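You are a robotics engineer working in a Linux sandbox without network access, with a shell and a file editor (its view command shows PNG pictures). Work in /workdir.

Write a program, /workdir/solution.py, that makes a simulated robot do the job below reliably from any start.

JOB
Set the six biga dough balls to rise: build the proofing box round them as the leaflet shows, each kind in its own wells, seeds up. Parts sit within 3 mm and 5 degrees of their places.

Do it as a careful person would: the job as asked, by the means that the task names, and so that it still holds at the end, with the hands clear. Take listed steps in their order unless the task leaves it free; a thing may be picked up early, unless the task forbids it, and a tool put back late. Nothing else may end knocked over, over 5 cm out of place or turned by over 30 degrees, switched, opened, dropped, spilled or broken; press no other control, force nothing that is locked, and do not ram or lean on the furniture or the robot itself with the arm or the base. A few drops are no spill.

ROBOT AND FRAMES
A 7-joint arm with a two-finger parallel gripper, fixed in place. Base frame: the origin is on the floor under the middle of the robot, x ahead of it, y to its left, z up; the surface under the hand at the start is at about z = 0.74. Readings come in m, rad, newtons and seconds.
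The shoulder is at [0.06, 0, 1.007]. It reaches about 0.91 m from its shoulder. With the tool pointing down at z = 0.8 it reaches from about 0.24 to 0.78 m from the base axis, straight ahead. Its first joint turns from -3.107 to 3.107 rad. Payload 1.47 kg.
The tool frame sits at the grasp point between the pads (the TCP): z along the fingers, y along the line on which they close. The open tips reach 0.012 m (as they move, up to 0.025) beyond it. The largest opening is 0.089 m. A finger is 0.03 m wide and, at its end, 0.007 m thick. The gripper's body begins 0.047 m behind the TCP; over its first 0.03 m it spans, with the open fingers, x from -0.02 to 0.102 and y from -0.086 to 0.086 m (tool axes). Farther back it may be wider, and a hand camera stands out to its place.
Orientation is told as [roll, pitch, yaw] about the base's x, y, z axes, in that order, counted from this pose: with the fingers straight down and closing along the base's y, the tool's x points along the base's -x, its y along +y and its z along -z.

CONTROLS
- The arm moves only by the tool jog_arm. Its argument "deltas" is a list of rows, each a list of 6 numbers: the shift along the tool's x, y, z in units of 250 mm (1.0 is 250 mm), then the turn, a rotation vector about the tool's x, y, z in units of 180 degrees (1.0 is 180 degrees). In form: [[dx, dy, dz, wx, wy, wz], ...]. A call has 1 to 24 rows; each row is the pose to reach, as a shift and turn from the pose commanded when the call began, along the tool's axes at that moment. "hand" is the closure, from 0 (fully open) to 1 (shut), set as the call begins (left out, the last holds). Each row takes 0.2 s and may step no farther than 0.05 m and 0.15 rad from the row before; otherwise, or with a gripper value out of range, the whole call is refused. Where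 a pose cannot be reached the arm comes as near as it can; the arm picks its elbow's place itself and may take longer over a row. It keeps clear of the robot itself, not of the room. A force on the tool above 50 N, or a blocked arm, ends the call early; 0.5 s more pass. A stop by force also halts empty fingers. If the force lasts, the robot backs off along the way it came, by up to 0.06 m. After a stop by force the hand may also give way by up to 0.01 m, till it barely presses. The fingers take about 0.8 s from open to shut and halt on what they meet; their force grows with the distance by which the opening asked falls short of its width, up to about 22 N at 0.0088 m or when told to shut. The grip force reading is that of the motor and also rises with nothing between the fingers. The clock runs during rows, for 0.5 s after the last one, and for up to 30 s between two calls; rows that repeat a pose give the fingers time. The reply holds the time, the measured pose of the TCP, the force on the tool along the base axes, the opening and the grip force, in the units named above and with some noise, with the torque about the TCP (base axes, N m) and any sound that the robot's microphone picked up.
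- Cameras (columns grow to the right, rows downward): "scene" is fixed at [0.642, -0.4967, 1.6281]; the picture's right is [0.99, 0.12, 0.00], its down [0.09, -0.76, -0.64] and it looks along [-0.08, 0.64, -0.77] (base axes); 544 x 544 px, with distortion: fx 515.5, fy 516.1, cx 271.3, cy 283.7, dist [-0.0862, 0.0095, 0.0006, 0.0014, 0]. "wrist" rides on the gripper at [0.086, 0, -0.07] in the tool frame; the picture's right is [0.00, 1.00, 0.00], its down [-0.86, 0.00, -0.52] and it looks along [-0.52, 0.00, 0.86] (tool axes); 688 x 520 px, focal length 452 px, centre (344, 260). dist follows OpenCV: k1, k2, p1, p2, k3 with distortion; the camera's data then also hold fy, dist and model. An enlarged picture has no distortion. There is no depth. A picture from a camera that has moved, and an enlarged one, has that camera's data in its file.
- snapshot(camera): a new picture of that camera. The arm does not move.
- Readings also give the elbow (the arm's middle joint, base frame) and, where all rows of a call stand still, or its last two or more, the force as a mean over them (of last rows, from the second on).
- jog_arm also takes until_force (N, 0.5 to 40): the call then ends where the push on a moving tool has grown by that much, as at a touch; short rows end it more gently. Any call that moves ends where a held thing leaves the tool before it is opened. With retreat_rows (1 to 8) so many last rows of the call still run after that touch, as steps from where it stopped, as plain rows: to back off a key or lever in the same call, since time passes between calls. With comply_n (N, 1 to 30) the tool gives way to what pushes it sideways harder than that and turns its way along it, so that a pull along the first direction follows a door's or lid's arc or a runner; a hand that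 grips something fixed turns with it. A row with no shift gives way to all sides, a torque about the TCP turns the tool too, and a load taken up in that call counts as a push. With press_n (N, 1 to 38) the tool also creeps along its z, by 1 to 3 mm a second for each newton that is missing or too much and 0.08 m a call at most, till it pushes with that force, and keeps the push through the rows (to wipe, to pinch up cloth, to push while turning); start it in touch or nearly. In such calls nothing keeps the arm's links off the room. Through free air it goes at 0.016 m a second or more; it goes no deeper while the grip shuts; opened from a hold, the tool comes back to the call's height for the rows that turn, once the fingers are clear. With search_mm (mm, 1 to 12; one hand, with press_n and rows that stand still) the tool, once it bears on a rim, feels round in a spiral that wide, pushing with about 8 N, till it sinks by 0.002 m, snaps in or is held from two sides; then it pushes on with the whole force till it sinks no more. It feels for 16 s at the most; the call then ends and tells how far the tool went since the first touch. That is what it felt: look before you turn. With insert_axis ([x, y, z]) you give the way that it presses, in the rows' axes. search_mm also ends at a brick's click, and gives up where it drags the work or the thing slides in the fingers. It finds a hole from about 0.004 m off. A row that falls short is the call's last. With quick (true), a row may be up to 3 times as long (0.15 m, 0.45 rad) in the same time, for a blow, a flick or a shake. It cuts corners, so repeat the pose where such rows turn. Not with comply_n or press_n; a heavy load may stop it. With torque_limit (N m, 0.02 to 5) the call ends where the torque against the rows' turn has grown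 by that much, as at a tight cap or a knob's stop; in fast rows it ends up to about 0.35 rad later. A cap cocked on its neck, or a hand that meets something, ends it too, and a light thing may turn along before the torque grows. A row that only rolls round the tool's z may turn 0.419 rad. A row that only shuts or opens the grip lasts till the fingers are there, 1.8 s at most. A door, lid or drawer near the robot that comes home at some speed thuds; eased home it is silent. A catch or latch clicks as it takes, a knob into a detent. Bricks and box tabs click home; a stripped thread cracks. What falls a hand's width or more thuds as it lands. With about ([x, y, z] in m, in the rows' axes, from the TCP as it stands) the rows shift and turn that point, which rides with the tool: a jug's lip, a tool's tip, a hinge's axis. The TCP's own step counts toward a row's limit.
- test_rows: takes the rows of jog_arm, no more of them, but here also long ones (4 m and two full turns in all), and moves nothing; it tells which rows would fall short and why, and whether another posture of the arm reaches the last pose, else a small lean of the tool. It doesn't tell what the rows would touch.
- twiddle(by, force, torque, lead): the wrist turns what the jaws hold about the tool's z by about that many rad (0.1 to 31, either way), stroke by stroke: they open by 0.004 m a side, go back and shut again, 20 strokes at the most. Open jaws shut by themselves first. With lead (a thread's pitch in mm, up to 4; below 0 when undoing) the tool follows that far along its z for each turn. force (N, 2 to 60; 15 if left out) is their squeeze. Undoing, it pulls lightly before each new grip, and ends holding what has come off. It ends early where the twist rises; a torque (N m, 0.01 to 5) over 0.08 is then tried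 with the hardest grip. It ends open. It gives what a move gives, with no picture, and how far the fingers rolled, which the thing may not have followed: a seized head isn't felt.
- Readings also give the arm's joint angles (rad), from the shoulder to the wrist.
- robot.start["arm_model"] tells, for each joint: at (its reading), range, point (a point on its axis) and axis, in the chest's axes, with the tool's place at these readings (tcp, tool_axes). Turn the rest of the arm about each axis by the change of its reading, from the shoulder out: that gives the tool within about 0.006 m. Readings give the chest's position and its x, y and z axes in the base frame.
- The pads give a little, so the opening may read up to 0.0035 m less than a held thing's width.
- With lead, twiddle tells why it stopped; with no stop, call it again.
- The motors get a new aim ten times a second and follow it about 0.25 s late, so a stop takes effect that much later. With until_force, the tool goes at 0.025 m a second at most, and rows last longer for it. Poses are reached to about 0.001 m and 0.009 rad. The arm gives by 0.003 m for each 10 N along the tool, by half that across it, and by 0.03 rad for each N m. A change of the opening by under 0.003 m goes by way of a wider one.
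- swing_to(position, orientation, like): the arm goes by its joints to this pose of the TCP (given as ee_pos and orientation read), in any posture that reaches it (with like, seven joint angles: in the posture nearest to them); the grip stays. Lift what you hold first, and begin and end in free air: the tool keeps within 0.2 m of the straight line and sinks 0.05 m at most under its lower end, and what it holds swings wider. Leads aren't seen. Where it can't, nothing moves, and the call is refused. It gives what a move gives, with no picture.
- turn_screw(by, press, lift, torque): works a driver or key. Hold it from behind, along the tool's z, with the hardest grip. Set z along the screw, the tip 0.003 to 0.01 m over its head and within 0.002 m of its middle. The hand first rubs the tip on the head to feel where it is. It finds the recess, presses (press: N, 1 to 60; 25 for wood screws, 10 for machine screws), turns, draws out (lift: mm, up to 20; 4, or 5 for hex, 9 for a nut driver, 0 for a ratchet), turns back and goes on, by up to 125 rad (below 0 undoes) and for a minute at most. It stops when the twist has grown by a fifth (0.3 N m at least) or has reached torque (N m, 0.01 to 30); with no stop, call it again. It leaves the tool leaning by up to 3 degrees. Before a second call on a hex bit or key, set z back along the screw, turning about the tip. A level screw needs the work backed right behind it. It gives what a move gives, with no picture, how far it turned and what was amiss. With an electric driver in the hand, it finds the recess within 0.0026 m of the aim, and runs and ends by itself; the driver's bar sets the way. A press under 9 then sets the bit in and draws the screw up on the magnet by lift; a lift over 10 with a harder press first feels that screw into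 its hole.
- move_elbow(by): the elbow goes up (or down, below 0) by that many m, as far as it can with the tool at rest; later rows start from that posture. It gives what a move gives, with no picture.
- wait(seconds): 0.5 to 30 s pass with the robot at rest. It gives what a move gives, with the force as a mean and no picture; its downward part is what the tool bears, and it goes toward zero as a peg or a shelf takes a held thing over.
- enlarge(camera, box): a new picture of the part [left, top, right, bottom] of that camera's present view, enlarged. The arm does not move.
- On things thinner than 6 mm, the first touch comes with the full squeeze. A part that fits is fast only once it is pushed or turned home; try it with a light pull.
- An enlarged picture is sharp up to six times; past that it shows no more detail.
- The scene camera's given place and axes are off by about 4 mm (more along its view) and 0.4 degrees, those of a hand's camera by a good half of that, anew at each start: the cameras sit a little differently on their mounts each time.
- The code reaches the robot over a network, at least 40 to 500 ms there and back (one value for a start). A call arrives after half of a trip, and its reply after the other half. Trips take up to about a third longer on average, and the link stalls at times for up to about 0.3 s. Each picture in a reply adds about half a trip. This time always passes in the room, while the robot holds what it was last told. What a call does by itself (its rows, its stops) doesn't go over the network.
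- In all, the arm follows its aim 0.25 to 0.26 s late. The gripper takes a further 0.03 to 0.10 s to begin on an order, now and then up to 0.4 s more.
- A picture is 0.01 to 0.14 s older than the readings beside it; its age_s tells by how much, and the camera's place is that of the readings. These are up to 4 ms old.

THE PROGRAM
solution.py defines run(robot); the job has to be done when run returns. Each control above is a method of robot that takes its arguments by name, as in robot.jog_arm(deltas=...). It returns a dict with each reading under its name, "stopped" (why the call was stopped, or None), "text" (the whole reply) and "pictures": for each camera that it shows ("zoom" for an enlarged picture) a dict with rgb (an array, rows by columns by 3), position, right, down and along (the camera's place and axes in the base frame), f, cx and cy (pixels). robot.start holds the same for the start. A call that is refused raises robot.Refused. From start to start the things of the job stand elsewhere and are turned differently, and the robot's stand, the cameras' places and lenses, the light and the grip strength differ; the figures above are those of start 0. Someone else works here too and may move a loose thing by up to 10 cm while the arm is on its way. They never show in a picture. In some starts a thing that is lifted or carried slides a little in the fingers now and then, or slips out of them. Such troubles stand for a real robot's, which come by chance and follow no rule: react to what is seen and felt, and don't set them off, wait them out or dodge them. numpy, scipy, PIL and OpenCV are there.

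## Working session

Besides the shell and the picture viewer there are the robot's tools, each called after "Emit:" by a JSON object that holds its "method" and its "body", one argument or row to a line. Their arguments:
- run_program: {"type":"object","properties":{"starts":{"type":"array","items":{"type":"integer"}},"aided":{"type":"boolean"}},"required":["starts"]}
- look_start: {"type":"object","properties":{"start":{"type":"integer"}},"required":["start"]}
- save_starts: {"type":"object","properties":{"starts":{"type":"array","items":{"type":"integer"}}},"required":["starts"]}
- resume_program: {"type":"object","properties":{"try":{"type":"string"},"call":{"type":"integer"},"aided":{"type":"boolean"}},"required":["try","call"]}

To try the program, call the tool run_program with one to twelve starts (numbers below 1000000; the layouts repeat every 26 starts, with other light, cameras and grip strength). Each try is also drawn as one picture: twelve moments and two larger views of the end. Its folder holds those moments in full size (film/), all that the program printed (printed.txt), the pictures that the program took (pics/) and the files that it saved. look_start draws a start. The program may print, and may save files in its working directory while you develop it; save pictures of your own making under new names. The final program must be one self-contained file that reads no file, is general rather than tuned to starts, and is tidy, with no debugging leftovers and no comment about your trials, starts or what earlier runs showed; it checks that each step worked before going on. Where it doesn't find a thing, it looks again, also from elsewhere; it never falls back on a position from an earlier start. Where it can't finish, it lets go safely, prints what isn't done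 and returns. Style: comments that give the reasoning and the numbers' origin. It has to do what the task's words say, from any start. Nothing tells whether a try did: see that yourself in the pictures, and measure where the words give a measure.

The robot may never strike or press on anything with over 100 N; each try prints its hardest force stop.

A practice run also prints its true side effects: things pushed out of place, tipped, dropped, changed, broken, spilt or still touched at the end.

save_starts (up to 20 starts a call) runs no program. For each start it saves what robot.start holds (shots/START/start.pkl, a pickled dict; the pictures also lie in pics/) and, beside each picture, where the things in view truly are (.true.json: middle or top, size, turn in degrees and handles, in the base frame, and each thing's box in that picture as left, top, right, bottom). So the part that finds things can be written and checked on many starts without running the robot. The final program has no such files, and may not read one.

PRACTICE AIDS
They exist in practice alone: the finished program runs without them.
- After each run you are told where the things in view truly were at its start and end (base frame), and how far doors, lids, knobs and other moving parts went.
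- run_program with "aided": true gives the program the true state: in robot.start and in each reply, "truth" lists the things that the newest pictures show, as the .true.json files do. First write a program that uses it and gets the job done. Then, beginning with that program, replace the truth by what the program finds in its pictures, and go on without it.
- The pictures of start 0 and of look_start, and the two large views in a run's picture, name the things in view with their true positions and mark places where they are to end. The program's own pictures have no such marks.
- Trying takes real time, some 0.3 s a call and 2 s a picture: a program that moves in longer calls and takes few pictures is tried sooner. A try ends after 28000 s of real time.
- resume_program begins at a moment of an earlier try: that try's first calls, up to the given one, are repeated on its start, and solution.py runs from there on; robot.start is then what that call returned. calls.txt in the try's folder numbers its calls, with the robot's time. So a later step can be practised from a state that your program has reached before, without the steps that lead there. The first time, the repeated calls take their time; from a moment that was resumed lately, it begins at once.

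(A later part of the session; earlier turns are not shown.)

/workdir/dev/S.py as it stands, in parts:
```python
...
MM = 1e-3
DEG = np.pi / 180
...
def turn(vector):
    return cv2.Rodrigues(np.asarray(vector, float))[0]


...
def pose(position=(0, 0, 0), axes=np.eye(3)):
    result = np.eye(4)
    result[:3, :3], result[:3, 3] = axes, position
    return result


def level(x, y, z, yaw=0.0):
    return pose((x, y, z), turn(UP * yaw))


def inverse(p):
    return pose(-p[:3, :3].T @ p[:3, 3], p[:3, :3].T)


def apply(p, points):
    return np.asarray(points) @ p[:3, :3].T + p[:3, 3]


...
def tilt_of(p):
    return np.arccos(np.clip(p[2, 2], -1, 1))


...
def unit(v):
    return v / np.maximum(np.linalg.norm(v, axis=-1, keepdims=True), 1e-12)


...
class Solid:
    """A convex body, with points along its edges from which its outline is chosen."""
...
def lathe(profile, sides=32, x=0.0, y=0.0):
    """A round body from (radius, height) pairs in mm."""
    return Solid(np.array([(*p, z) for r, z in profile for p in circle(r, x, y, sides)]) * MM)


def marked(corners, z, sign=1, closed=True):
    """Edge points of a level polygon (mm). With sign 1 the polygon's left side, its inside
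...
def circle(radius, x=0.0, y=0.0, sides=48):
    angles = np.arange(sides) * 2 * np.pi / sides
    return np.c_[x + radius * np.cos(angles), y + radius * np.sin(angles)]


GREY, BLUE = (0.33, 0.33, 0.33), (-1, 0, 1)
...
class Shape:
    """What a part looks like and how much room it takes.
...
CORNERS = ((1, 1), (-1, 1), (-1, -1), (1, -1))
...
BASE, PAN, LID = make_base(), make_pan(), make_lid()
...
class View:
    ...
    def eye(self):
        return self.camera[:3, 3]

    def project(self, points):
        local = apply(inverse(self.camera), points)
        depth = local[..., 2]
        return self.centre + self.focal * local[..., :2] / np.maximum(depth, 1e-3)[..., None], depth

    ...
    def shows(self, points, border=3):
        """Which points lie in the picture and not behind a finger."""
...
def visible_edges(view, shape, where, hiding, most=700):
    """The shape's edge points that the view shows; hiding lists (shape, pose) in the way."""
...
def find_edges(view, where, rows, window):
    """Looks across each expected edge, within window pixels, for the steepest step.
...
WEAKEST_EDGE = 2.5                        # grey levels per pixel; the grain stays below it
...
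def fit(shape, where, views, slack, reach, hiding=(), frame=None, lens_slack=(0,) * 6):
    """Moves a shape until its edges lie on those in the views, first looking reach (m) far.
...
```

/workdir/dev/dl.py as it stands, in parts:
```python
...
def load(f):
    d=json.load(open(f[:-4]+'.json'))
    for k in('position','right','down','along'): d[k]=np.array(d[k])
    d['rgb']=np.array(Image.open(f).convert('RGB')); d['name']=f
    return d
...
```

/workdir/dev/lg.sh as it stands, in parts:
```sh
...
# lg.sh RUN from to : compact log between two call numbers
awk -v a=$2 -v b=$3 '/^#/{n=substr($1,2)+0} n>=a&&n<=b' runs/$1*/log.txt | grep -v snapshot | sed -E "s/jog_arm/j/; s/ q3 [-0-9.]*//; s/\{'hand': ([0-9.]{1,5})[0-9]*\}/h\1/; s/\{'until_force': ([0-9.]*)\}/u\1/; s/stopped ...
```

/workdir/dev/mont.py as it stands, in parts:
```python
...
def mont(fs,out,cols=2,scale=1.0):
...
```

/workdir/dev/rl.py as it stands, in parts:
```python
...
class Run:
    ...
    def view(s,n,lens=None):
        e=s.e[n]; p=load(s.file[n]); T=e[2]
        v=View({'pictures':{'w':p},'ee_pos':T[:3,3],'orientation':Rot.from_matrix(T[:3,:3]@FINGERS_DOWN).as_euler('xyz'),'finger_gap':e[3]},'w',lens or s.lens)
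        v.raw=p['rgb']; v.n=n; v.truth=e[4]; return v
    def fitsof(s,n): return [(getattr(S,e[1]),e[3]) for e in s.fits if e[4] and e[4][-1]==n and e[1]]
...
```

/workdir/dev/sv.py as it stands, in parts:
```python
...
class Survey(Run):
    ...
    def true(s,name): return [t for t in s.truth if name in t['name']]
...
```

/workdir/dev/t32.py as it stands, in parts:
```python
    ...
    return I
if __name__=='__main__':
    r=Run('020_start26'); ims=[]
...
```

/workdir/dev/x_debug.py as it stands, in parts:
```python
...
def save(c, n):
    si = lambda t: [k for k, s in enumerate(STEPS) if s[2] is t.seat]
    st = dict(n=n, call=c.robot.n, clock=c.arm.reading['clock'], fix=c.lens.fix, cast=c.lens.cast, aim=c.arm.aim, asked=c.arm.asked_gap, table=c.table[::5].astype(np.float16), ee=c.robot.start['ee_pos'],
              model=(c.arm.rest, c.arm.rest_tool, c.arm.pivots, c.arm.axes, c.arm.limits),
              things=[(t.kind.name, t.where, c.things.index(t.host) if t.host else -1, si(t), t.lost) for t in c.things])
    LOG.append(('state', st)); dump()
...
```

```bash
cd /workdir; sed -n '565,600p;714,742p' runs/023_start44/log.txt | grep -v snapshot | sed -E "s/jog_arm/j/; s/ q3 [-0-9.]*//" | cut -c1-220
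```

```text
===== 10 long side pane after call 22
#23 82.4 j 1 {'hand': 0.8310810810810811} [402.3,380.6,1018.2] F [-0.3,1.1,-0.2] [0.,0.01,0.03] gap 15.2/0N 
#24 85.0 swing_to 0  [265.2,621.2,917.8] F [0.1,0.,0.3] [0.03,0.,0.] gap 15.2/0N 
  fit SHORT_PANE [25.] d [0.66,-0.6,-0.92] [-0.38,-0.85,0.75] sup 0.98 0.96 at [268.44,614.64,747.5] -26.37
#26 87.7 j 3 {'until_force': 4} [263.9,621.2,896.4] F [-0.1,-0.7,-0.7] [0.01,0.01,0.02] gap 15.2/0N 
  fit SHORT_PANE [25.,27.] d [-0.03,0.03,-0.03] [-0.33,0.16,0.05] sup 0.98 0.97 at [268.42,614.68,747.47] -26.37
#28 91.0 j 11 {'until_force': 4} [264.,619.2,856.7] F [-0.3,-1.7,-0.5] [0.03,0.02,0.03] gap 15.2/0N 
#29 92.1 j 1 {'hand': 1.0} [264.,619.2,856.6] F [-0.4,-0.7,-0.6] [0.03,0.02,0.01] gap 5.1/26N 
#30 95.9 j 16 {'until_force': 15} [230.8,553.2,856.5] F [1.5,1.1,-0.1] [0.16,-0.08,-0.07] gap 5.1/26N 
slid 73.88 75
#31 96.9 j 1 {'hand': 0.8310810810810811} [231.,552.3,856.6] F [-0.1,-0.7,-0.1] [0.04,-0.03,-0.01] gap 14.7/0N 
#32 98.5 j 5  [231.1,553.4,896.8] F [-0.3,0.5,0.2] [0.02,-0.04,-0.03] gap 14.7/0N 
#33 99.4 j 2  [231.1,553.9,898.5] F [-0.1,0.3,0.2] [0.04,0.,0.02] gap 14.7/0N 
#34 104.1 swing_to 0  [323.4,644.2,917.7] F [-0.5,0.5,0.] [0.,-0.02,0.02] gap 14.7/0N 
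  fit LONG_PANE [35.] d [2.73,-0.63,-0.65] [14.75,-0.69,19.69] sup 0.37 0.25 at [290.63,656.05,747.97] -25.15
#36 105.9 j 3 {'until_force': 4} [324.5,640.,898.] F [0.,-0.4,-0.3] [-0.02,0.01,0.02] gap 14.7/0N 
  fit LONG_PANE [35.,37.] d [-0.06,-0.28,-0.26] [-0.73,-0.34,1.68] sup 0.32 0.19 at [290.45,655.83,747.71] -25.06
TROUBLE the long side pane is not where it was
#38 107.7 j 1 {'hand': 0.0} [323.5,640.6,897.4] F [-0.7,-0.3,0.1] [0.03,-0.04,0.01] gap 88.8/0N 
#39 110.3 swing_to 0  [278.4,620.2,1063.5] F [0.,-0.6,0.6] [-0.01,-0.01,0.01] gap 88.8/0N 
#41 112.7 swing_to 0  [293.4,651.5,1065.6] F [-0.9,0.3,0.5] [-0.01,-0.05,-0.02] gap 88.8/0N 
  fit LONG_PANE [42.] d [3.25,2.46,0.1] [-6.98,-0.02,48.03] sup 0.44 0.12 at [88.08,505.14,748.1] 129.46
  fit LONG_PANE [42.] d [0.11,-0.69,0.1] [-6.76,0.09,0.67] sup 0.43 0.11 at [88.55,505.66,748.2] 129.49
  fit LONG_PANE [40.,42.] d [3.43,5.83,0.59] [68.81,0.05,24.39] sup 0.96 0.90 at [286.24,648.46,748.59] 153.44
  fit LONG_PANE [40.,42.] d [-0.15,-5.17,0.4] [-52.63,-0.13,-0.4] sup 0.96 0.65 at [288.69,653.02,748.99] 153.42
  fit LONG_PANE [40.,42.] d [-1.75,-0.75,0.] [-0.42,0.02,10.75] sup 0.13 0.09 at [205.65,567.04,748.] 127.32
  fit LONG_PANE [40.,42.] d [-0.12,-0.45,0.01] [-1.8,0.05,-3.33] sup 0.12 0.08 at [206.08,567.21,748.01] 127.13
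   cand long side pane 0.37471613 0.958 [288.69,653.02,748.99]
   cand long side pane 0.47928873 0.4295 [88.55,505.66,748.2]
   cand long side pane 0.35223466 0.1238 [206.08,567.21,748.01]
===== 12 short side pane after call 103
#104 214.0 j 1 {'hand': 0.8310810810810811} [338.7,346.2,909.8] F [-0.1,1.3,-0.9] [0.02,0.,0.] gap 14.8/0N 
#105 216.3 swing_to 0  [232.5,554.,916.] F [0.1,-0.4,0.2] [0.04,0.,0.02] gap 14.8/0N 
  fit SHORT_PANE [106.] d [-0.48,1.56,-0.03] [22.32,0.02,-7.12] sup 0.98 0.96 at [235.83,550.13,747.44] -26.78
#107 218.9 j 3 {'until_force': 4} [229.4,552.1,895.8] F [-0.4,-1.3,-0.3] [0.03,-0.01,0.03] gap 14.8/0N 
  fit SHORT_PANE [106.,108.] d [-0.22,0.78,0.12] [1.06,0.21,0.2] sup 0.58 0.95 at [235.98,550.92,747.56] -26.77
#109 221.8 j 10 {'until_force': 4} [230.,552.2,856.7] F [-1.4,-0.6,-0.2] [0.03,-0.03,0.01] gap 14.8/0N 
#110 223.0 j 1 {'hand': 1.0} [230.,552.2,856.8] F [0.4,0.8,-0.6] [0.,0.02,-0.03] gap 5.0/26N 
#111 226.8 j 16 {'until_force': 15} [263.5,620.3,856.9] F [-0.8,-0.4,1.1] [-0.14,0.07,-0.04] gap 5.1/26N 
slid -75.89 0
#112 227.8 j 1 {'hand': 0.8310810810810811} [263.9,620.6,856.3] F [-0.1,-1.,0.] [0.02,-0.01,-0.02] gap 14.9/0N 
#113 229.3 j 5  [263.4,620.6,896.8] F [0.,-0.4,-0.4] [0.02,-0.01,0.03] gap 14.9/0N 
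#114 230.3 swing_to 0  [264.3,622.,915.7] F [0.7,-0.4,-1.] [-0.02,0.03,-0.03] gap 14.9/0N 
  fit SHORT_PANE [115.] d [0.5,-3.84,-0.02] [-21.53,-2.44,0.41] sup 0.98 0.95 at [268.4,615.26,747.54] -26.74
#116 232.2 j 3 {'until_force': 4} [264.9,621.3,895.8] F [0.2,0.3,0.] [-0.01,0.,0.02] gap 14.9/0N 
  fit SHORT_PANE [115.,117.] d [-0.05,-0.1,0.02] [0.03,-1.27,0.02] sup 0.99 1.00 at [268.31,615.19,747.56] -26.75
#118 235.2 j 10 {'until_force': 4} [264.,621.,855.9] F [1.1,0.4,0.7] [-0.01,0.01,-0.01] gap 14.9/0N 
#119 236.3 j 1 {'hand': 1.0} [263.6,621.,855.8] F [0.3,0.,-0.7] [0.01,-0.01,-0.01] gap 4.9/27N 
#120 237.9 j 5  [264.,619.8,886.7] F [-0.3,0.2,-0.6] [-0.01,-0.03,-0.01] gap 4.9/27N 
#121 239.9 j 6  [263.5,620.,981.5] F [0.3,-0.2,0.2] [0.01,-0.02,-0.03] gap 0.2/22N stopped in row 6: the held thing left the tool; the commanded pose is  stopped in row 6: the held thing left the tool; the commanded pose
TROUBLE a move ended early (stopped in row 6: the held thing left the tool; the commanded pose is now the measured one)
#122 241.5 j 1 {'hand': 0.0} [263.5,619.9,981.4] F [-0.7,0.3,1.4] [-0.01,0.,0.03] gap 88.9/0N 
#123 244.0 swing_to 0  [256.3,579.,1055.5] F [-0.9,0.3,-1.1] [0.01,0.01,0.02] gap 88.9/0N 
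#125 246.5 swing_to 0  [208.4,655.5,1050.] F [-0.2,0.1,-0.8] [0.01,0.01,0.02] gap 88.9/0N 
```

```bash
cd /workdir; for s in 26 33; do n=$(grep -n "===== 14" runs/023_start$s/log.txt | cut -d: -f1); sed -n "$n,\$p" runs/023_start$s/log.txt | awk '{print} /TROUBLE/{exit}' | grep -v snapshot | sed -E "s/jog_arm/j/; s/ q3 [-0-9.]*//" | cut -c1-170; done
```

```text
===== 14 proofing box lid after call 128
#129 256.5 j 1 {'hand': 0.5} [349.4,386.5,910.4] F [0.5,-1.2,-0.3] [0.05,-0.04,0.] gap 44.7/0N 
#130 260.5 swing_to 0  [164.3,449.5,897.2] F [-0.4,-0.2,-0.6] [0.02,-0.02,-0.02] gap 44.7/0N 
  fit LID [131.] d [0.72,-1.22,0.59] [-2.07,-0.43,0.28] sup 0.99 0.99 at [164.15,447.62,740.58] -43.90
#132 264.6 j 6 {'until_force': 4} [163.4,447.5,825.4] F [0.1,0.2,-0.5] [-0.05,-0.01,0.03] gap 44.7/0N 
  fit LID [131.,133.] d [-0.08,0.57,0.23] [0.95,0.79,0.3] sup 0.79 0.84 at [164.49,448.09,740.81] -43.89
#134 267.5 j 10 {'until_force': 4} [164.6,449.,786.] F [0.8,-0.7,0.1] [0.03,-0.01,0.01] gap 44.7/0N 
#135 268.8 j 1 {'hand': 0.8378378378378378} [164.5,448.9,786.2] F [0.8,-0.2,0.3] [0.19,0.21,0.1] gap 34.2/28N 
#136 270.4 j 5  [163.9,448.5,815.1] F [0.1,-0.1,-2.8] [-0.03,-0.03,0.01] gap 34.2/28N 
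#137 272.4 j 7  [163.2,447.2,918.6] F [-0.5,-0.3,-2.1] [0.02,-0.01,0.01] gap 34.2/28N 
  fit LID [138.] d [-0.16,-0.19,0.59] [-0.13,-6.73,0.66] sup 0.83 0.81 at [163.6,446.47,872.62] -43.92
#139 278.0 j 20  [417.5,349.2,919.] F [0.,-0.1,-2.6] [0.01,-0.02,0.03] gap 34.2/28N 
#140 279.8 j 5  [463.2,331.3,919.4] F [0.7,0.2,-2.7] [-0.03,-0.01,0.01] gap 34.2/28N 
  fit LID [141.] d [-0.64,2.42,-0.29] [3.66,-0.99,-0.4] sup 0.73 0.64 at [464.26,330.08,873.7] 134.59
  fit BASE [141.] d [-0.32,-0.09,0.] [0.,0.,1.38] sup 0.70 0.58 at [426.8,297.54,740.01] -45.10
#142 281.5 j 3  [426.6,297.9,919.7] F [0.6,0.5,-2.5] [0.,0.,-0.01] gap 34.2/28N 
#143 282.7 j 2 {'until_force': 4} [425.8,297.9,909.1] F [-0.5,0.2,-1.9] [0.01,0.01,-0.03] gap 34.2/28N 
  fit LID [144.] d [0.26,1.09,-0.62] [6.16,5.46,2.76] sup 0.69 0.67 at [427.8,296.31,864.01] 134.54
  fit BASE [141.,144.] d [0.06,0.05,0.] [0.,0.,-0.25] sup 0.60 0.42 at [426.88,297.54,740.01] -45.12
settle [-0.92,1.23,-1.] [-9.22,-3.69,5.85]
#145 284.3 j 2  [425.2,300.9,908.3] F [-0.6,-0.1,-2.4] [0.01,-0.02,0.04] gap 34.2/28N 
settle [-0.54,-1.29,-0.23] [2.1,0.55,-8.12]
#146 285.3 j 2  [425.2,298.6,908.5] F [-0.6,-0.1,-2.8] [-0.02,0.,0.01] gap 34.2/28N 
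settle [-0.49,1.12,-0.43] [4.22,-0.17,0.87]
#147 286.3 j 2  [424.9,299.8,907.7] F [0.1,-0.7,-2.2] [0.01,-0.01,0.02] gap 34.2/28N 
#148 287.6 j 3  [424.9,299.7,907.7] F [0.4,-0.1,-2.5] [-0.01,0.05,-0.01] gap 34.2/28N 
#149 289.8 j 8 {'until_force': 3} [425.3,300.7,899.8] F [1.5,-0.5,-2.7] [-0.02,-0.02,-0.03] gap 34.2/28N 
#150 291.0 j 3  [425.3,300.7,899.9] F [1.3,0.1,-2.2] [-0.08,-0.02,-0.04] gap 34.2/27N 
entry False [0.9,0.2,0.3,-0.07,-0.07,-0.03] 0.09899 -3.168
#151 292.6 j 9 {'until_force': 3} [425.3,300.5,896.9] F [1.1,-0.8,-2.2] [0.07,0.06,-0.04] gap 34.2/28N stopped in row 5: the force on the tool changed by as much as was a
left 2.817
#152 293.7 j 1 {'hand': 0.5675675675675675} [425.3,300.6,897.] F [0.8,-0.2,0.3] [-0.01,-0.02,0.] gap 38.3/0N 
#153 295.3 j 5  [424.9,300.3,936.9] F [-0.2,0.5,0.5] [-0.03,0.01,-0.01] gap 38.3/0N 
  fit BASE [154.] d [-0.02,0.55,0.] [0.,0.,-1.39] sup 0.66 0.63 at [427.26,297.94,740.01] -45.20
  fit LID [154.] d [2.71,-0.46,0.] [-0.11,-0.11,0.3] sup 0.33 0.27 at [425.67,300.19,849.01] 134.82
TROUBLE the proofing box lid is not where it was
===== 14 proofing box lid after call 133
#134 257.1 j 1 {'hand': 0.5} [470.5,-204.6,908.6] F [-0.5,0.5,0.1] [0.02,-0.02,0.] gap 44.7/0N 
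#135 260.4 swing_to 0  [376.5,201.8,897.4] F [-0.2,1.,0.4] [0.02,-0.03,0.] gap 44.7/0N 
  fit LID [136.] d [0.54,-0.38,0.25] [-1.45,-0.7,-0.14] sup 0.99 0.98 at [376.31,201.16,740.39] -88.17
#137 264.4 j 6 {'until_force': 4} [376.5,201.6,825.3] F [-0.8,0.4,-1.1] [-0.02,0.01,0.] gap 44.7/0N 
  fit LID [136.,138.] d [-0.09,-0.05,-0.09] [-0.12,1.37,0.73] sup 0.93 0.87 at [376.26,201.25,740.3] -88.13
#139 267.6 j 11 {'until_force': 4} [376.1,201.5,785.] F [-0.5,-0.8,0.2] [0.05,0.03,-0.02] gap 44.7/0N 
#140 268.8 j 1 {'hand': 0.8378378378378378} [376.1,201.5,785.2] F [-1.7,-0.7,0.1] [0.35,0.03,0.03] gap 33.8/24N 
#141 270.4 j 5  [376.3,201.5,815.] F [0.7,0.8,-1.7] [-0.01,0.01,-0.03] gap 33.8/24N 
#142 272.3 j 7  [376.,201.3,917.9] F [0.7,0.6,-2.6] [0.04,-0.03,0.01] gap 33.8/23N 
  fit LID [143.] d [0.3,0.35,0.56] [2.25,-6.82,0.98] sup 0.78 0.77 at [376.13,201.34,872.45] -88.19
#144 277.6 j 20  [492.1,-45.8,918.] F [0.1,0.7,-2.7] [-0.02,0.02,-0.03] gap 33.8/24N 
#145 279.2 j 5  [514.1,-89.9,919.1] F [0.4,-0.1,-2.9] [0.01,0.03,0.03] gap 33.8/24N 
  fit LID [146.] d [0.4,0.61,-0.25] [5.13,-0.05,0.87] sup 0.65 0.55 at [514.69,-90.5,873.9] 89.95
  fit BASE [146.] d [-0.1,0.3,-0.] [0.,0.,1.06] sup 0.68 0.53 at [463.34,-89.58,739.55] 89.99
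#147 280.8 j 3  [463.2,-88.6,918.4] F [-0.2,-0.3,-3.1] [0.01,0.01,-0.02] gap 33.8/24N 
#148 282.0 j 2 {'until_force': 4} [462.7,-88.8,908.3] F [0.1,0.3,-2.5] [0.04,0.03,-0.02] gap 33.8/24N 
  fit LID [149.] d [-0.,0.62,-0.11] [1.82,1.8,0.1] sup 0.68 0.59 at [463.33,-90.29,863.22] 89.95
  fit BASE [146.,149.] d [-0.14,-0.02,-0.] [0.,0.,-0.01] sup 0.59 0.45 at [463.35,-89.71,739.55] 89.99
settle [0.02,0.58,-0.66] [0.1,-0.47,0.66]
#150 283.7 j 3  [462.7,-88.8,908.5] F [-0.4,-0.1,-3.8] [-0.01,-0.01,0.01] gap 33.8/23N 
#151 286.1 j 9 {'until_force': 3} [462.7,-88.9,899.1] F [0.,0.4,-3.2] [-0.01,-0.01,-0.03] gap 33.8/25N 
#152 287.3 j 3  [462.8,-88.9,899.2] F [-0.5,0.5,-2.9] [0.02,0.01,-0.02] gap 33.8/24N 
entry False [-0.1,0.6,0.9,0.03,0.02,-0.03] -0.03 -3.435
#153 289.2 j 9 {'until_force': 3} [463.,-88.7,895.6] F [0.,0.7,-1.1] [0.11,-0.09,-0.05] gap 33.8/24N stopped in row 7: the force on the tool changed by as much as was ask
left 1.96
#154 290.5 j 1 {'hand': 0.5675675675675675} [462.9,-88.7,895.6] F [-0.4,1.1,-0.8] [0.04,0.02,-0.01] gap 38.9/0N 
#155 292.1 j 5  [462.6,-88.7,935.6] F [-0.1,0.6,-0.1] [0.02,-0.04,0.04] gap 38.9/0N 
  fit BASE [156.] d [-0.09,-0.04,-0.] [0.,0.,-0.19] sup 0.62 0.54 at [463.39,-89.8,739.55] 89.98
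  fit LID [156.] d [2.28,-0.39,0.] [0.43,-0.42,1.66] sup 0.38 0.35 at [463.78,-87.53,848.55] 90.07
check [2.28,-0.39,-0.] 0.09516 0.03441
TROUBLE the proofing box lid lies 2.3 mm off
```

```bash
cd /workdir; python3 dev/rl.py 023_start26 2 1 138 141 144 154
```

```text
(no output)
```

View /workdir/v/a.png

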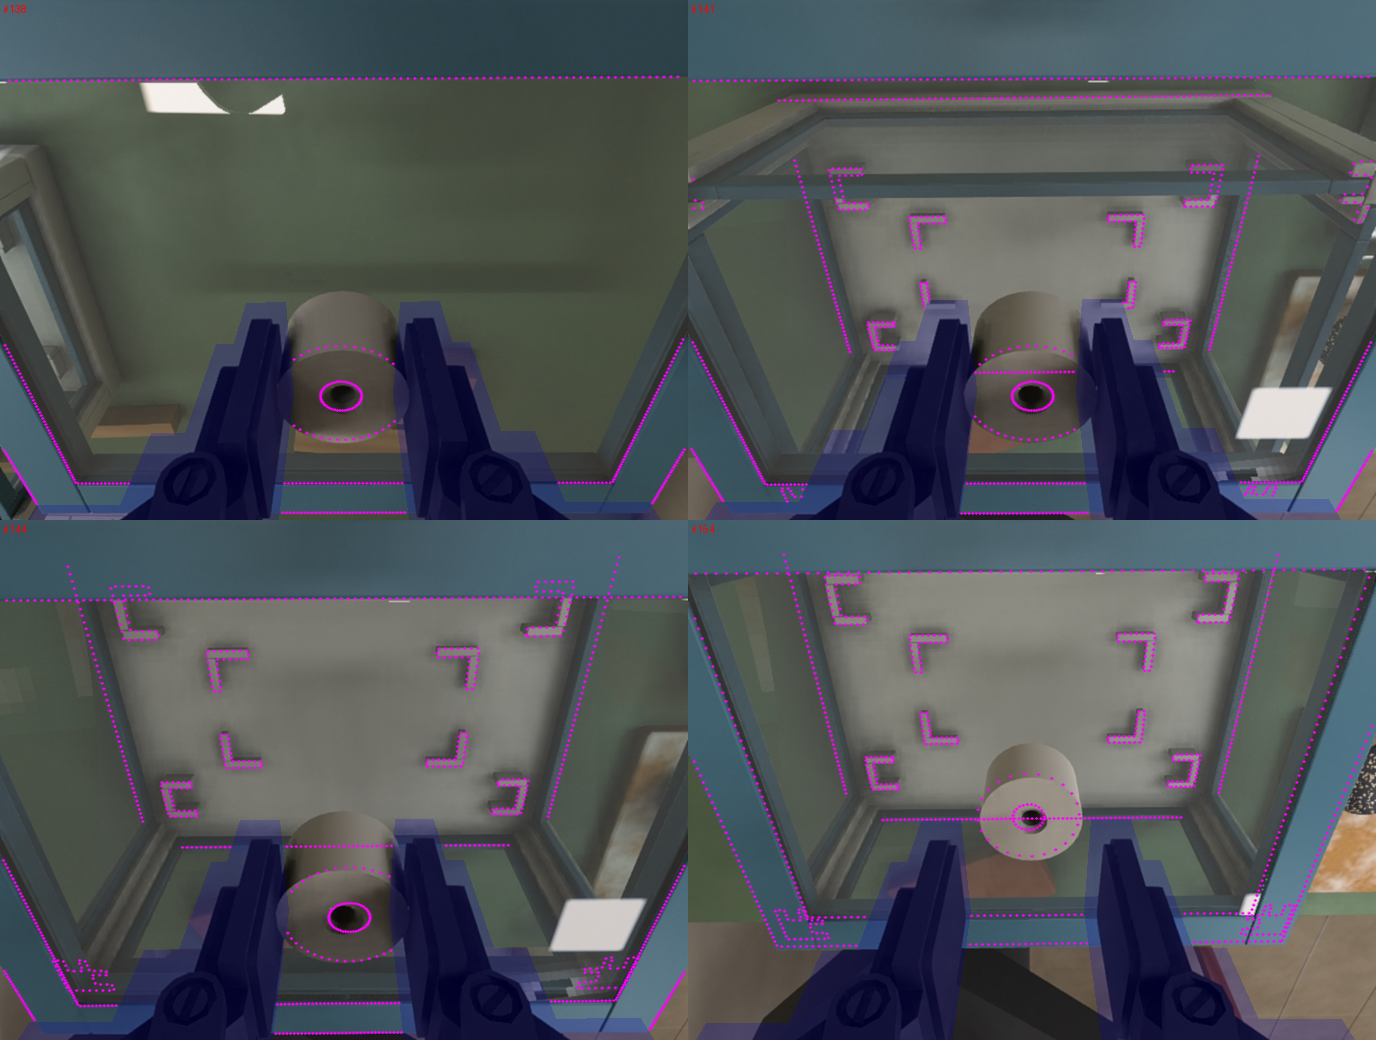

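```bash
cd /workdir; cat dev/t32.py; cat > dev/t40.py <<'E'
from rl import *
r=Run('023_start26')
def edges(v,shape,where,win,scale=2):
    rows=visible_edges(v,shape,where,[]); px,nr,st=find_edges(v,where,rows,win); p0=v.project(apply(where,rows[:,0]))[0]
    I=Image.fromarray(v.raw).resize((688*scale,520*scale),Image.BICUBIC); I=Image.fromarray(np.clip(np.array(I)*1.5,0,255).astype(np.uint8)); d=ImageDraw.Draw(I)
    for a,b,s in zip((p0+.5)*scale,(px+.5)*scale,st):
        d.point(tuple(a),fill='magenta'); d.ellipse([b[0]-1,b[1]-1,b[0]+1,b[1]+1],fill='yellow' if s>WEAKEST_EDGE else 'red')
    return I
if __name__=='__main__':
    v=r.view(154); f=[e for e in r.fits if e[4]==[154] and e[1]=='LID'][0]
    edges(v,LID,level(.4253,.3003,.8495,134.8*DEG),8).save('v/a.png')
E
python3 dev/t40.py
```

```text
from rl import *
import sys
def zoom(r,n,P,mm=25,size=420,parts=None):
    v=r.view(n); px,d=v.project(np.array(P)); rad=mm*MM*v.focal[0]/d; k=size/(2*rad)
    M=np.array([[1/k,0,px[0]-rad],[0,1/k,px[1]-rad]])
    I=cv2.warpAffine(v.raw,M,(size,size),flags=cv2.INTER_CUBIC|cv2.WARP_INVERSE_MAP)
    for (sh,w),col in zip(parts if parts is not None else r.fitsof(n),[(255,0,255),(255,255,0),(0,255,255),(255,0,0)]):
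        rows=visible_edges(v,sh,w,[],most=5000); q=(v.project(apply(w,rows[:,0]))[0]-(px-rad))*k
        for a in q: cv2.circle(I,tuple(int(x) for x in a.round()),1,col,-1)
    return I
if __name__=='__main__':
    r=Run('020_start26'); ims=[]
    for n in (35,38,r.V[-1][1]):
        w=[w for s,w in r.fitsof(n) if s is LONG_PANE][0]; v=r.view(n)
        s=np.sign((v.eye-w[:3,3])@w[:3,0]+.03*((v.tool[:3,0])@w[:3,0]))
        s=np.sign(v.tool[:3,0]@w[:3,0])
        ims+= [zoom(r,n,apply(w,(s*.108,0,.098))),zoom(r,n,apply(w,(-s*.108,0,.0)))]
    mont(ims[::2]+ims[1::2],'v/a.png',3,1)
```

View /workdir/v/a.png

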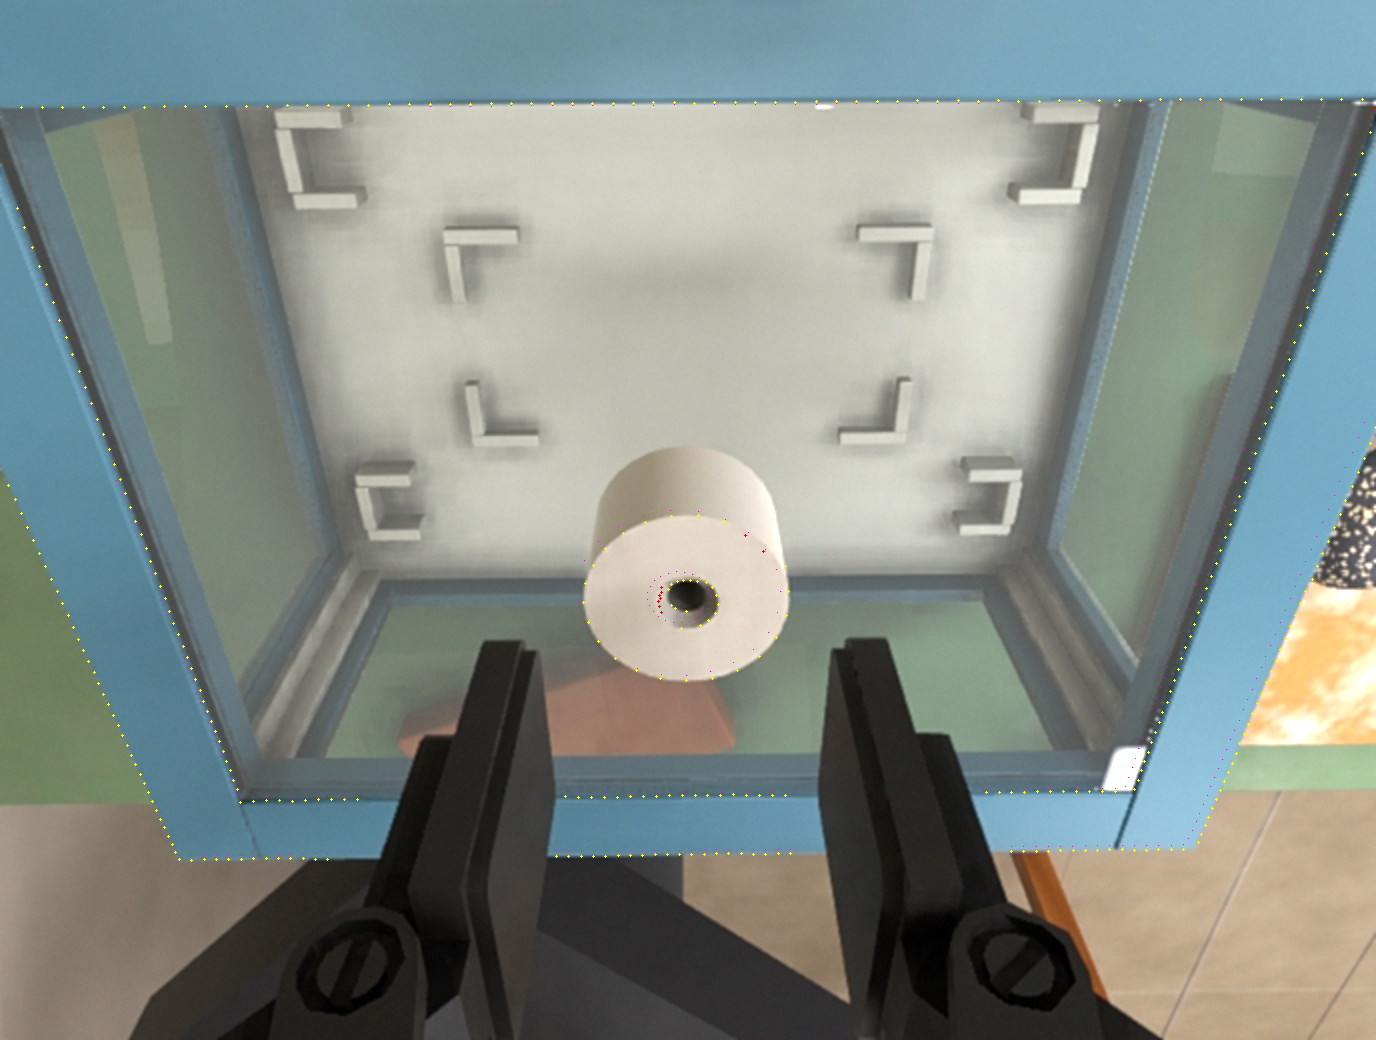

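```bash
cd /workdir; cat > dev/t41.py <<'E'
from rl import *
# rectified top views of the lid (z=13.7 plane) with rulers
def rect(v,where,x0,x1,y0,y1,z,k=8):
    xs=np.arange(x0,x1,1/k); ys=np.arange(y0,y1,1/k); P=np.stack([*np.meshgrid(xs,ys),np.full((len(ys),len(xs)),z)],-1)*MM
    px=v.project(apply(where,P))[0].astype(np.float32)
    return cv2.remap(v.raw,px[...,0],px[...,1],cv2.INTER_CUBIC)
def knob(v,w):
    K=Shape([lathe([(17.1,13),(17.1,37)])],0,shades=[marked(circle(17.1),37)],outlined=False)
    return S.fit(K,w,[v],(.004,.004,0,0,0,0),3*MM).where
ims=[]
for run,ns in(('023_start26',(131,133,138,144,154)),('023_start33',(136,138,143,149,156))):
    r=Run(run)
    for n in ns:
        v=r.view(n); w=[w for s,w in r.fitsof(n) if s is LID][0]; w2=knob(v,w); print(run,n,(inverse(w)@w2)[:3,3]/MM,'eye',apply(inverse(w2),v.eye)/MM)
        s=np.sign(apply(inverse(w2),v.eye)[1]); row=[]
        for sx in(-1,1):
            I=rect(v,w2,sx*113-20,sx*113+20,-s*45-4,-s*45+4,13.7); row.append(I)
        for sy in(-1,1):
            I=rect(v,w2,60,68,sy*83-20,sy*83+20,13.7).transpose(1,0,2); row.append(I)
        row=[np.clip(I*1.6,0,255).astype(np.uint8).copy() for I in row]
        for I in row:
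            for m in range(0,41,5): I[:4+4*(m%10==0),min(m*8,319)]=(255,0,0)
        ims+=row
mont(ims,'v/a.png',4,1)
E
python3 dev/t41.py
```

```text
023_start26 131 [-0.21  0.36  0.  ] eye [ -1.14 -90.21 228.12]
023_start26 133 [-0.59  0.69 -0.  ] eye [ -0.75 -92.72 157.08]
023_start26 138 [-0.55  1.37 -0.01] eye [ -0.91 -91.07 118.59]
023_start26 144 [ 1.7   0.8  -0.01] eye [  0.   -90.77 117.7 ]
023_start26 154 [-0.62  1.81  0.  ] eye [  0.09 -91.61 160.41]
023_start33 136 [-0.19  0.24  0.  ] eye [  0.92 -85.64 227.68]
023_start33 138 [-0.49  0.43 -0.  ] eye [  0.86 -85.84 155.66]
023_start33 143 [-0.28  1.45 -0.01] eye [  1.68 -86.54 117.18]
023_start33 149 [ 1.59  0.82 -0.  ] eye [  2.51 -86.13 116.23]
023_start33 156 [-0.73  1.91 -0.  ] eye [  1.67 -86.86 158.5 ]
```

View /workdir/v/a.png

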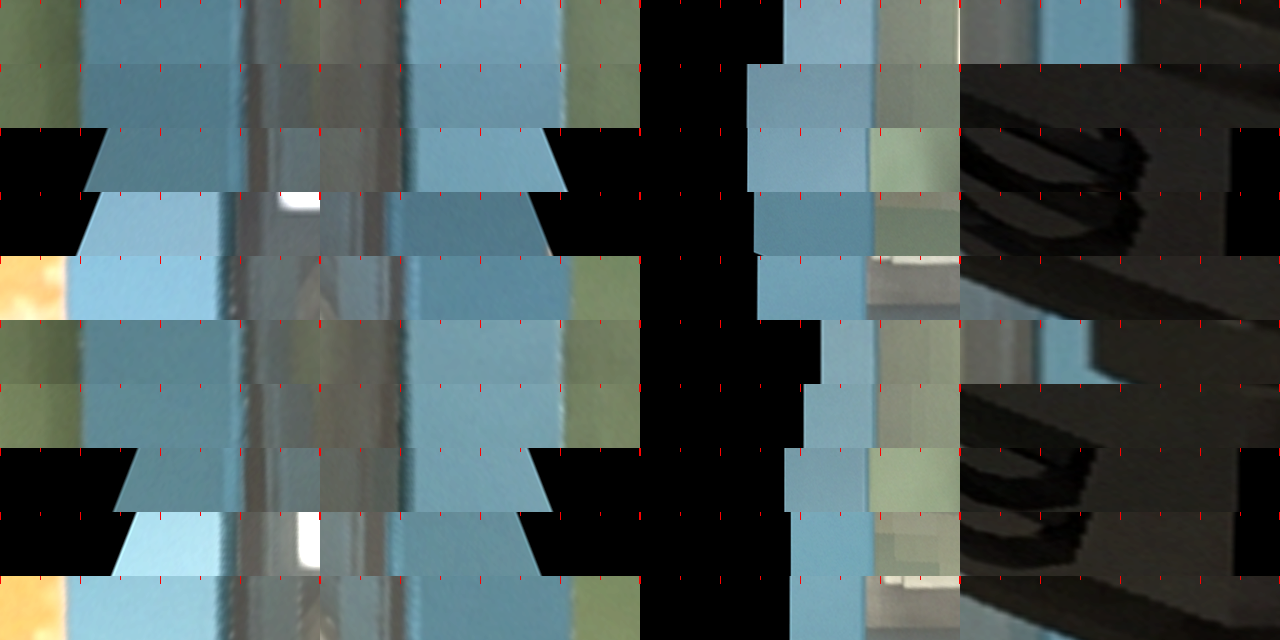

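```bash
cd /workdir; python3 - <<'E'
import json,glob
seen={}
for f in sorted(glob.glob('shots/*/pics/*.true.json')):
    d=json.load(open(f)); d=d if isinstance(d,list) else d.get('things',d)
    for t in d:
        seen.setdefault(t['name'],[]).append(t)
for k,v in seen.items(): print(k,len(v),{a:b for a,b in v[0].items() if a not in('name','box')}, sorted({tuple(t['size']) for t in v})[:4])
E
cat > dev/t42.py <<'E'
from rl import *
def lidshape(p):
    X,Y,ZT,ZB,XI,YI,ZG,R,ZK=p
    outer,inner=np.array(CORNERS)*(X,Y),np.array(CORNERS)*(XI,YI)
    bars=[Solid(np.array([(*ring[k+j],z) for j in(-1,0) for ring,z in((outer,ZB),(outer,ZT),(inner,ZT),(inner,ZG))])*MM) for k in range(4)]
    return Shape(bars,BLUE,shades=[marked(circle(R),ZK)]*3,spacing=20)
sets=[]
for run,ns in(('023_start26',(131,133)),('023_start33',(136,138))):
    r=Run(run); w=[w for s,w in r.fitsof(ns[1]) if s is LID][0]
    vs=[r.view(e[1]) for e in r.V if e[1]<=22]+[r.view(n) for n in ns]; vs=[v for v in vs if v.shows(apply(w,LID.corners)).mean()>.2]
    sets.append([w,vs])
    for n in {'023_start26':(138,144,154),'023_start33':(143,149,156)}[run]:
        sets.append([[w for s,w in r.fitsof(n) if s is LID][0],[r.view(n)]])
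r=Run('023_start49')
for e in r.fits:
    if e[1]=='LID' and e[4][-1]>30 and e[6]>.3: sets.append([e[3],[r.view(n) for n in e[4]]])
p=np.array([123,93,13.7,9,104.5,74.5,11.7,17.1,38.])
for it in range(7):
    sh=lidshape(p); A=[];b=[];grp=[]
    for si,(w,vs) in enumerate(sets):
        for v in vs:
            rows=visible_edges(v,sh,w,[],most=500)
            if len(rows)<20: continue
            P=apply(w,rows[:,0]); p0,dep=v.project(P); sc=v.focal[0]/np.median(dep)
            px,nr,st=find_edges(v,w,rows,max(2,sc*(3 if it<3 else 1.2)*MM)); err=np.sum((px-p0)*nr,1)
            L=rows[:,0]/MM; near=lambda a,c:np.abs(a-c)<.02; ax,ay=np.abs(L[:,0]),np.abs(L[:,1]); kn=near(L[:,2],p[8]); tx=np.abs(rows[:,1,0])>.7
            D=np.zeros((len(L),9,3)); D[:,0,0]=near(ax,p[0])*np.sign(L[:,0]); D[:,1,1]=near(ay,p[1])*np.sign(L[:,1]); D[:,2,2]=near(L[:,2],p[2]); D[:,3,2]=near(L[:,2],p[3])
            D[:,4,0]=near(ax,p[4])*np.sign(L[:,0]); D[:,5,1]=near(ay,p[5])*np.sign(L[:,1]); D[:,6,2]=near(L[:,2],p[6]); D[:,7,:2]=kn[:,None]*unit(L[:,:2]); D[:,8,2]=kn
            Dp=np.concatenate([np.broadcast_to(np.eye(3),(len(L),3,3)),np.cross(np.eye(3)[None],L[:,None])*1e-3],1)
            J=np.zeros((len(L),9+6*len(sets)))
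            for k,d in enumerate(np.concatenate([D,Dp],1).transpose(1,0,2)):
                J[:,k if k<9 else k+6*si]=np.sum((v.project(apply(w,rows[:,0]+d*MM*.01))[0]-p0)*nr,1)*100
            wt=(st>WEAKEST_EDGE)/(1+(err/max(.7,.4*MM*sc))**2)/max(1,.3*MM*sc)
            A.append(J*wt[:,None]); b.append(err*wt)
    A=np.vstack(A); b=np.concatenate(b); pr=np.r_[[30,30,30,3,.3,.3,.3,.3,.3],np.tile([.1,.1,.3,1,1,.01],len(sets))]
    x=np.linalg.solve(A.T@A+np.diag(pr),A.T@b); p=p+x[:9]
    for si,s in enumerate(sets): d=x[9+6*si:15+6*si]*MM; s[0]=s[0]@pose(d[:3],turn(d[3:]))
    print(p,np.std(b))
for w,vs in sets: print(w[:3,3]/MM,tilt_of(w)/MM,len(vs),vs[-1].n,(inverse(vs[-1].tool)@w)[:3,3]/MM)
E
python3 dev/t42.py
```

```text
proofing box base 52 {'centre': [0.426, 0.299, 0.799], 'size': [0.246, 0.186, 0.118], 'yaw': -45.0, 'tilt': 0, 'foot_top_z': [0.74, 0.858]} [(0.246, 0.186, 0.118)]
terracotta warming tile 52 {'centre': [0.277, 0.217, 0.748], 'size': [0.12, 0.054, 0.017], 'yaw': 157.0, 'tilt': 0, 'foot_top_z': [0.74, 0.757]} [(0.12, 0.054, 0.017)]
roll pan 52 {'centre': [0.682, 0.154, 0.752], 'size': [0.204, 0.144, 0.024], 'yaw': -42.0, 'tilt': 0, 'foot_top_z': [0.74, 0.764]} [(0.204, 0.144, 0.024)]
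wooden rail 104 {'centre': [0.472, 0.438, 0.75], 'size': [0.192, 0.014, 0.02], 'yaw': 139.0, 'tilt': 0, 'foot_top_z': [0.74, 0.76]} [(0.192, 0.014, 0.02)]
floured dough ball 102 {'centre': [0.426, 0.054, 0.77], 'size': [0.048, 0.048, 0.036], 'yaw': -169.0, 'tilt': 0, 'foot_top_z': [0.752, 0.788]} [(0.048, 0.048, 0.036)]
poppy seed dough ball 104 {'centre': [0.824, 0.194, 0.758], 'size': [0.048, 0.048, 0.036], 'yaw': 147.0, 'tilt': 0, 'foot_top_z': [0.74, 0.776]} [(0.048, 0.048, 0.036)]
flax seed dough ball 104 {'centre': [0.561, -0.038, 0.77], 'size': [0.048, 0.048, 0.036], 'yaw': -15.0, 'tilt': 0, 'foot_top_z': [0.752, 0.788]} [(0.048, 0.048, 0.036)]
short side pane 102 {'centre': [0.245, 0.573, 0.797], 'size': [0.157, 0.005, 0.098], 'yaw': -50.0, 'tilt': 1, 'foot_top_z': [0.748, 0.846]} [(0.157, 0.005, 0.098)]
long side pane 104 {'centre': [0.307, 0.624, 0.797], 'size': [0.217, 0.005, 0.098], 'yaw': -50.0, 'tilt': 1, 'foot_top_z': [0.748, 0.846]} [(0.217, 0.005, 0.098)]
proofing box lid 52 {'centre': [0.164, 0.449, 0.759], 'size': [0.246, 0.186, 0.037], 'yaw': -44.0, 'tilt': 0, 'foot_top_z': [0.74, 0.777]} [(0.246, 0.186, 0.037)]
dial thermometer 4 {'centre': [0.785, -0.325, 0.753], 'size': [0.042, 0.042, 0.072], 'yaw': -117.0, 'tilt': 72, 'foot_top_z': [0.717, 0.788]} [(0.042, 0.042, 0.072)]
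[123.2   93.05  13.7    9.32 103.79  73.6   12.63  17.14  37.68] 0.2804581036581526
[123.25  93.09  13.71   9.29 103.58  73.41  12.88  17.13  37.54] 0.2817757202474832
[123.24  93.09  13.73   9.21 103.48  73.35  12.97  17.11  37.5 ] 0.23996411709297297
[123.23  93.09  13.74   9.13 103.43  73.34  13.    17.1   37.47] 0.22494153366249772
[123.22  93.09  13.75   9.07 103.42  73.33  13.01  17.1   37.45] 0.2202567162890618
[123.21  93.09  13.75   9.03 103.41  73.34  13.01  17.09  37.44] 0.2176004257850116
[123.21  93.09  13.76   9.   103.4   73.34  13.01  17.09  37.43] 0.2168801957893107
[164.65 448.63 740.49] 4.692372498859546 11 133 [-1.51  0.31 84.91]
[163.59 446.67 873.04] 3.382661172128496 1 138 [ 0.2  -0.42 45.57]
[426.76 296.97 863.93] 6.518312554167938 1 144 [-0.2   1.47 45.17]
[426.28 299.34 850.71] 0.8180542570272897 1 154 [ 0.3   1.22 86.19]
[376.59 201.47 740.03] 1.666512246420118 11 138 [ 0.08 -0.14 85.27]
[376.29 201.45 872.94] 3.8013203415718815 1 143 [-0.11  0.15 44.96]
[463.01 -89.12 863.1 ] 7.868413220800936 1 149 [ 0.17 -0.09 45.21]
[463.52 -88.58 850.24] 2.565735052964644 1 156 [ 0.58 -0.55 85.36]
[ 31.73 577.14 740.97] 0.6096940310706223 1 142 [  3.16  -1.05 155.71]
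[ 31.72 577.17 740.98] 1.1695598383955073 2 144 [-1.06  1.31 85.34]
[-36.54 633.22 739.37] 1.0586151048049126 2 150 [-54.39  40.76 307.03]
[-36.54 633.22 739.37] 1.073266970623925 2 150 [-54.39  40.76 307.03]
[-106.19  725.22  739.12] 0.20864553422314563 2 150 [ 31.94 115.38 324.19]
[-105.8   724.67  739.12] 0.13668029824546868 2 150 [ 31.45 114.93 324.09]
[-36.38 631.46 739.04] 4.550784692928732 1 153 [  1.09  -1.63 157.77]
[-36.74 632.92 740.35] 1.5978487037266491 2 155 [-0.19  0.62 83.45]
[-36.94 632.24 872.21] 4.981271471131073 1 160 [-0.07 -0.02 45.19]
[354.03 439.16 873.24] 10.99939151662203 1 163 [-0.99 -0.54 45.24]
[319.72 404.81 862.77] 5.807991128674717 1 166 [-1.06 -0.35 45.02]
[319.36 404.46 849.88] 1.1015491455076873 1 173 [-1.87 -0.   85.3 ]
[318.82 404.51 850.29] 3.201542444090176 1 188 [ 13.59  -1.07 152.09]
[318.87 404.62 850.18] 2.107293304706117 2 191 [ 60.75  -1.88 117.87]
[322.29 401.62 848.79] 3.260825320794089 1 202 [ 23.14  -0.86 112.42]
```

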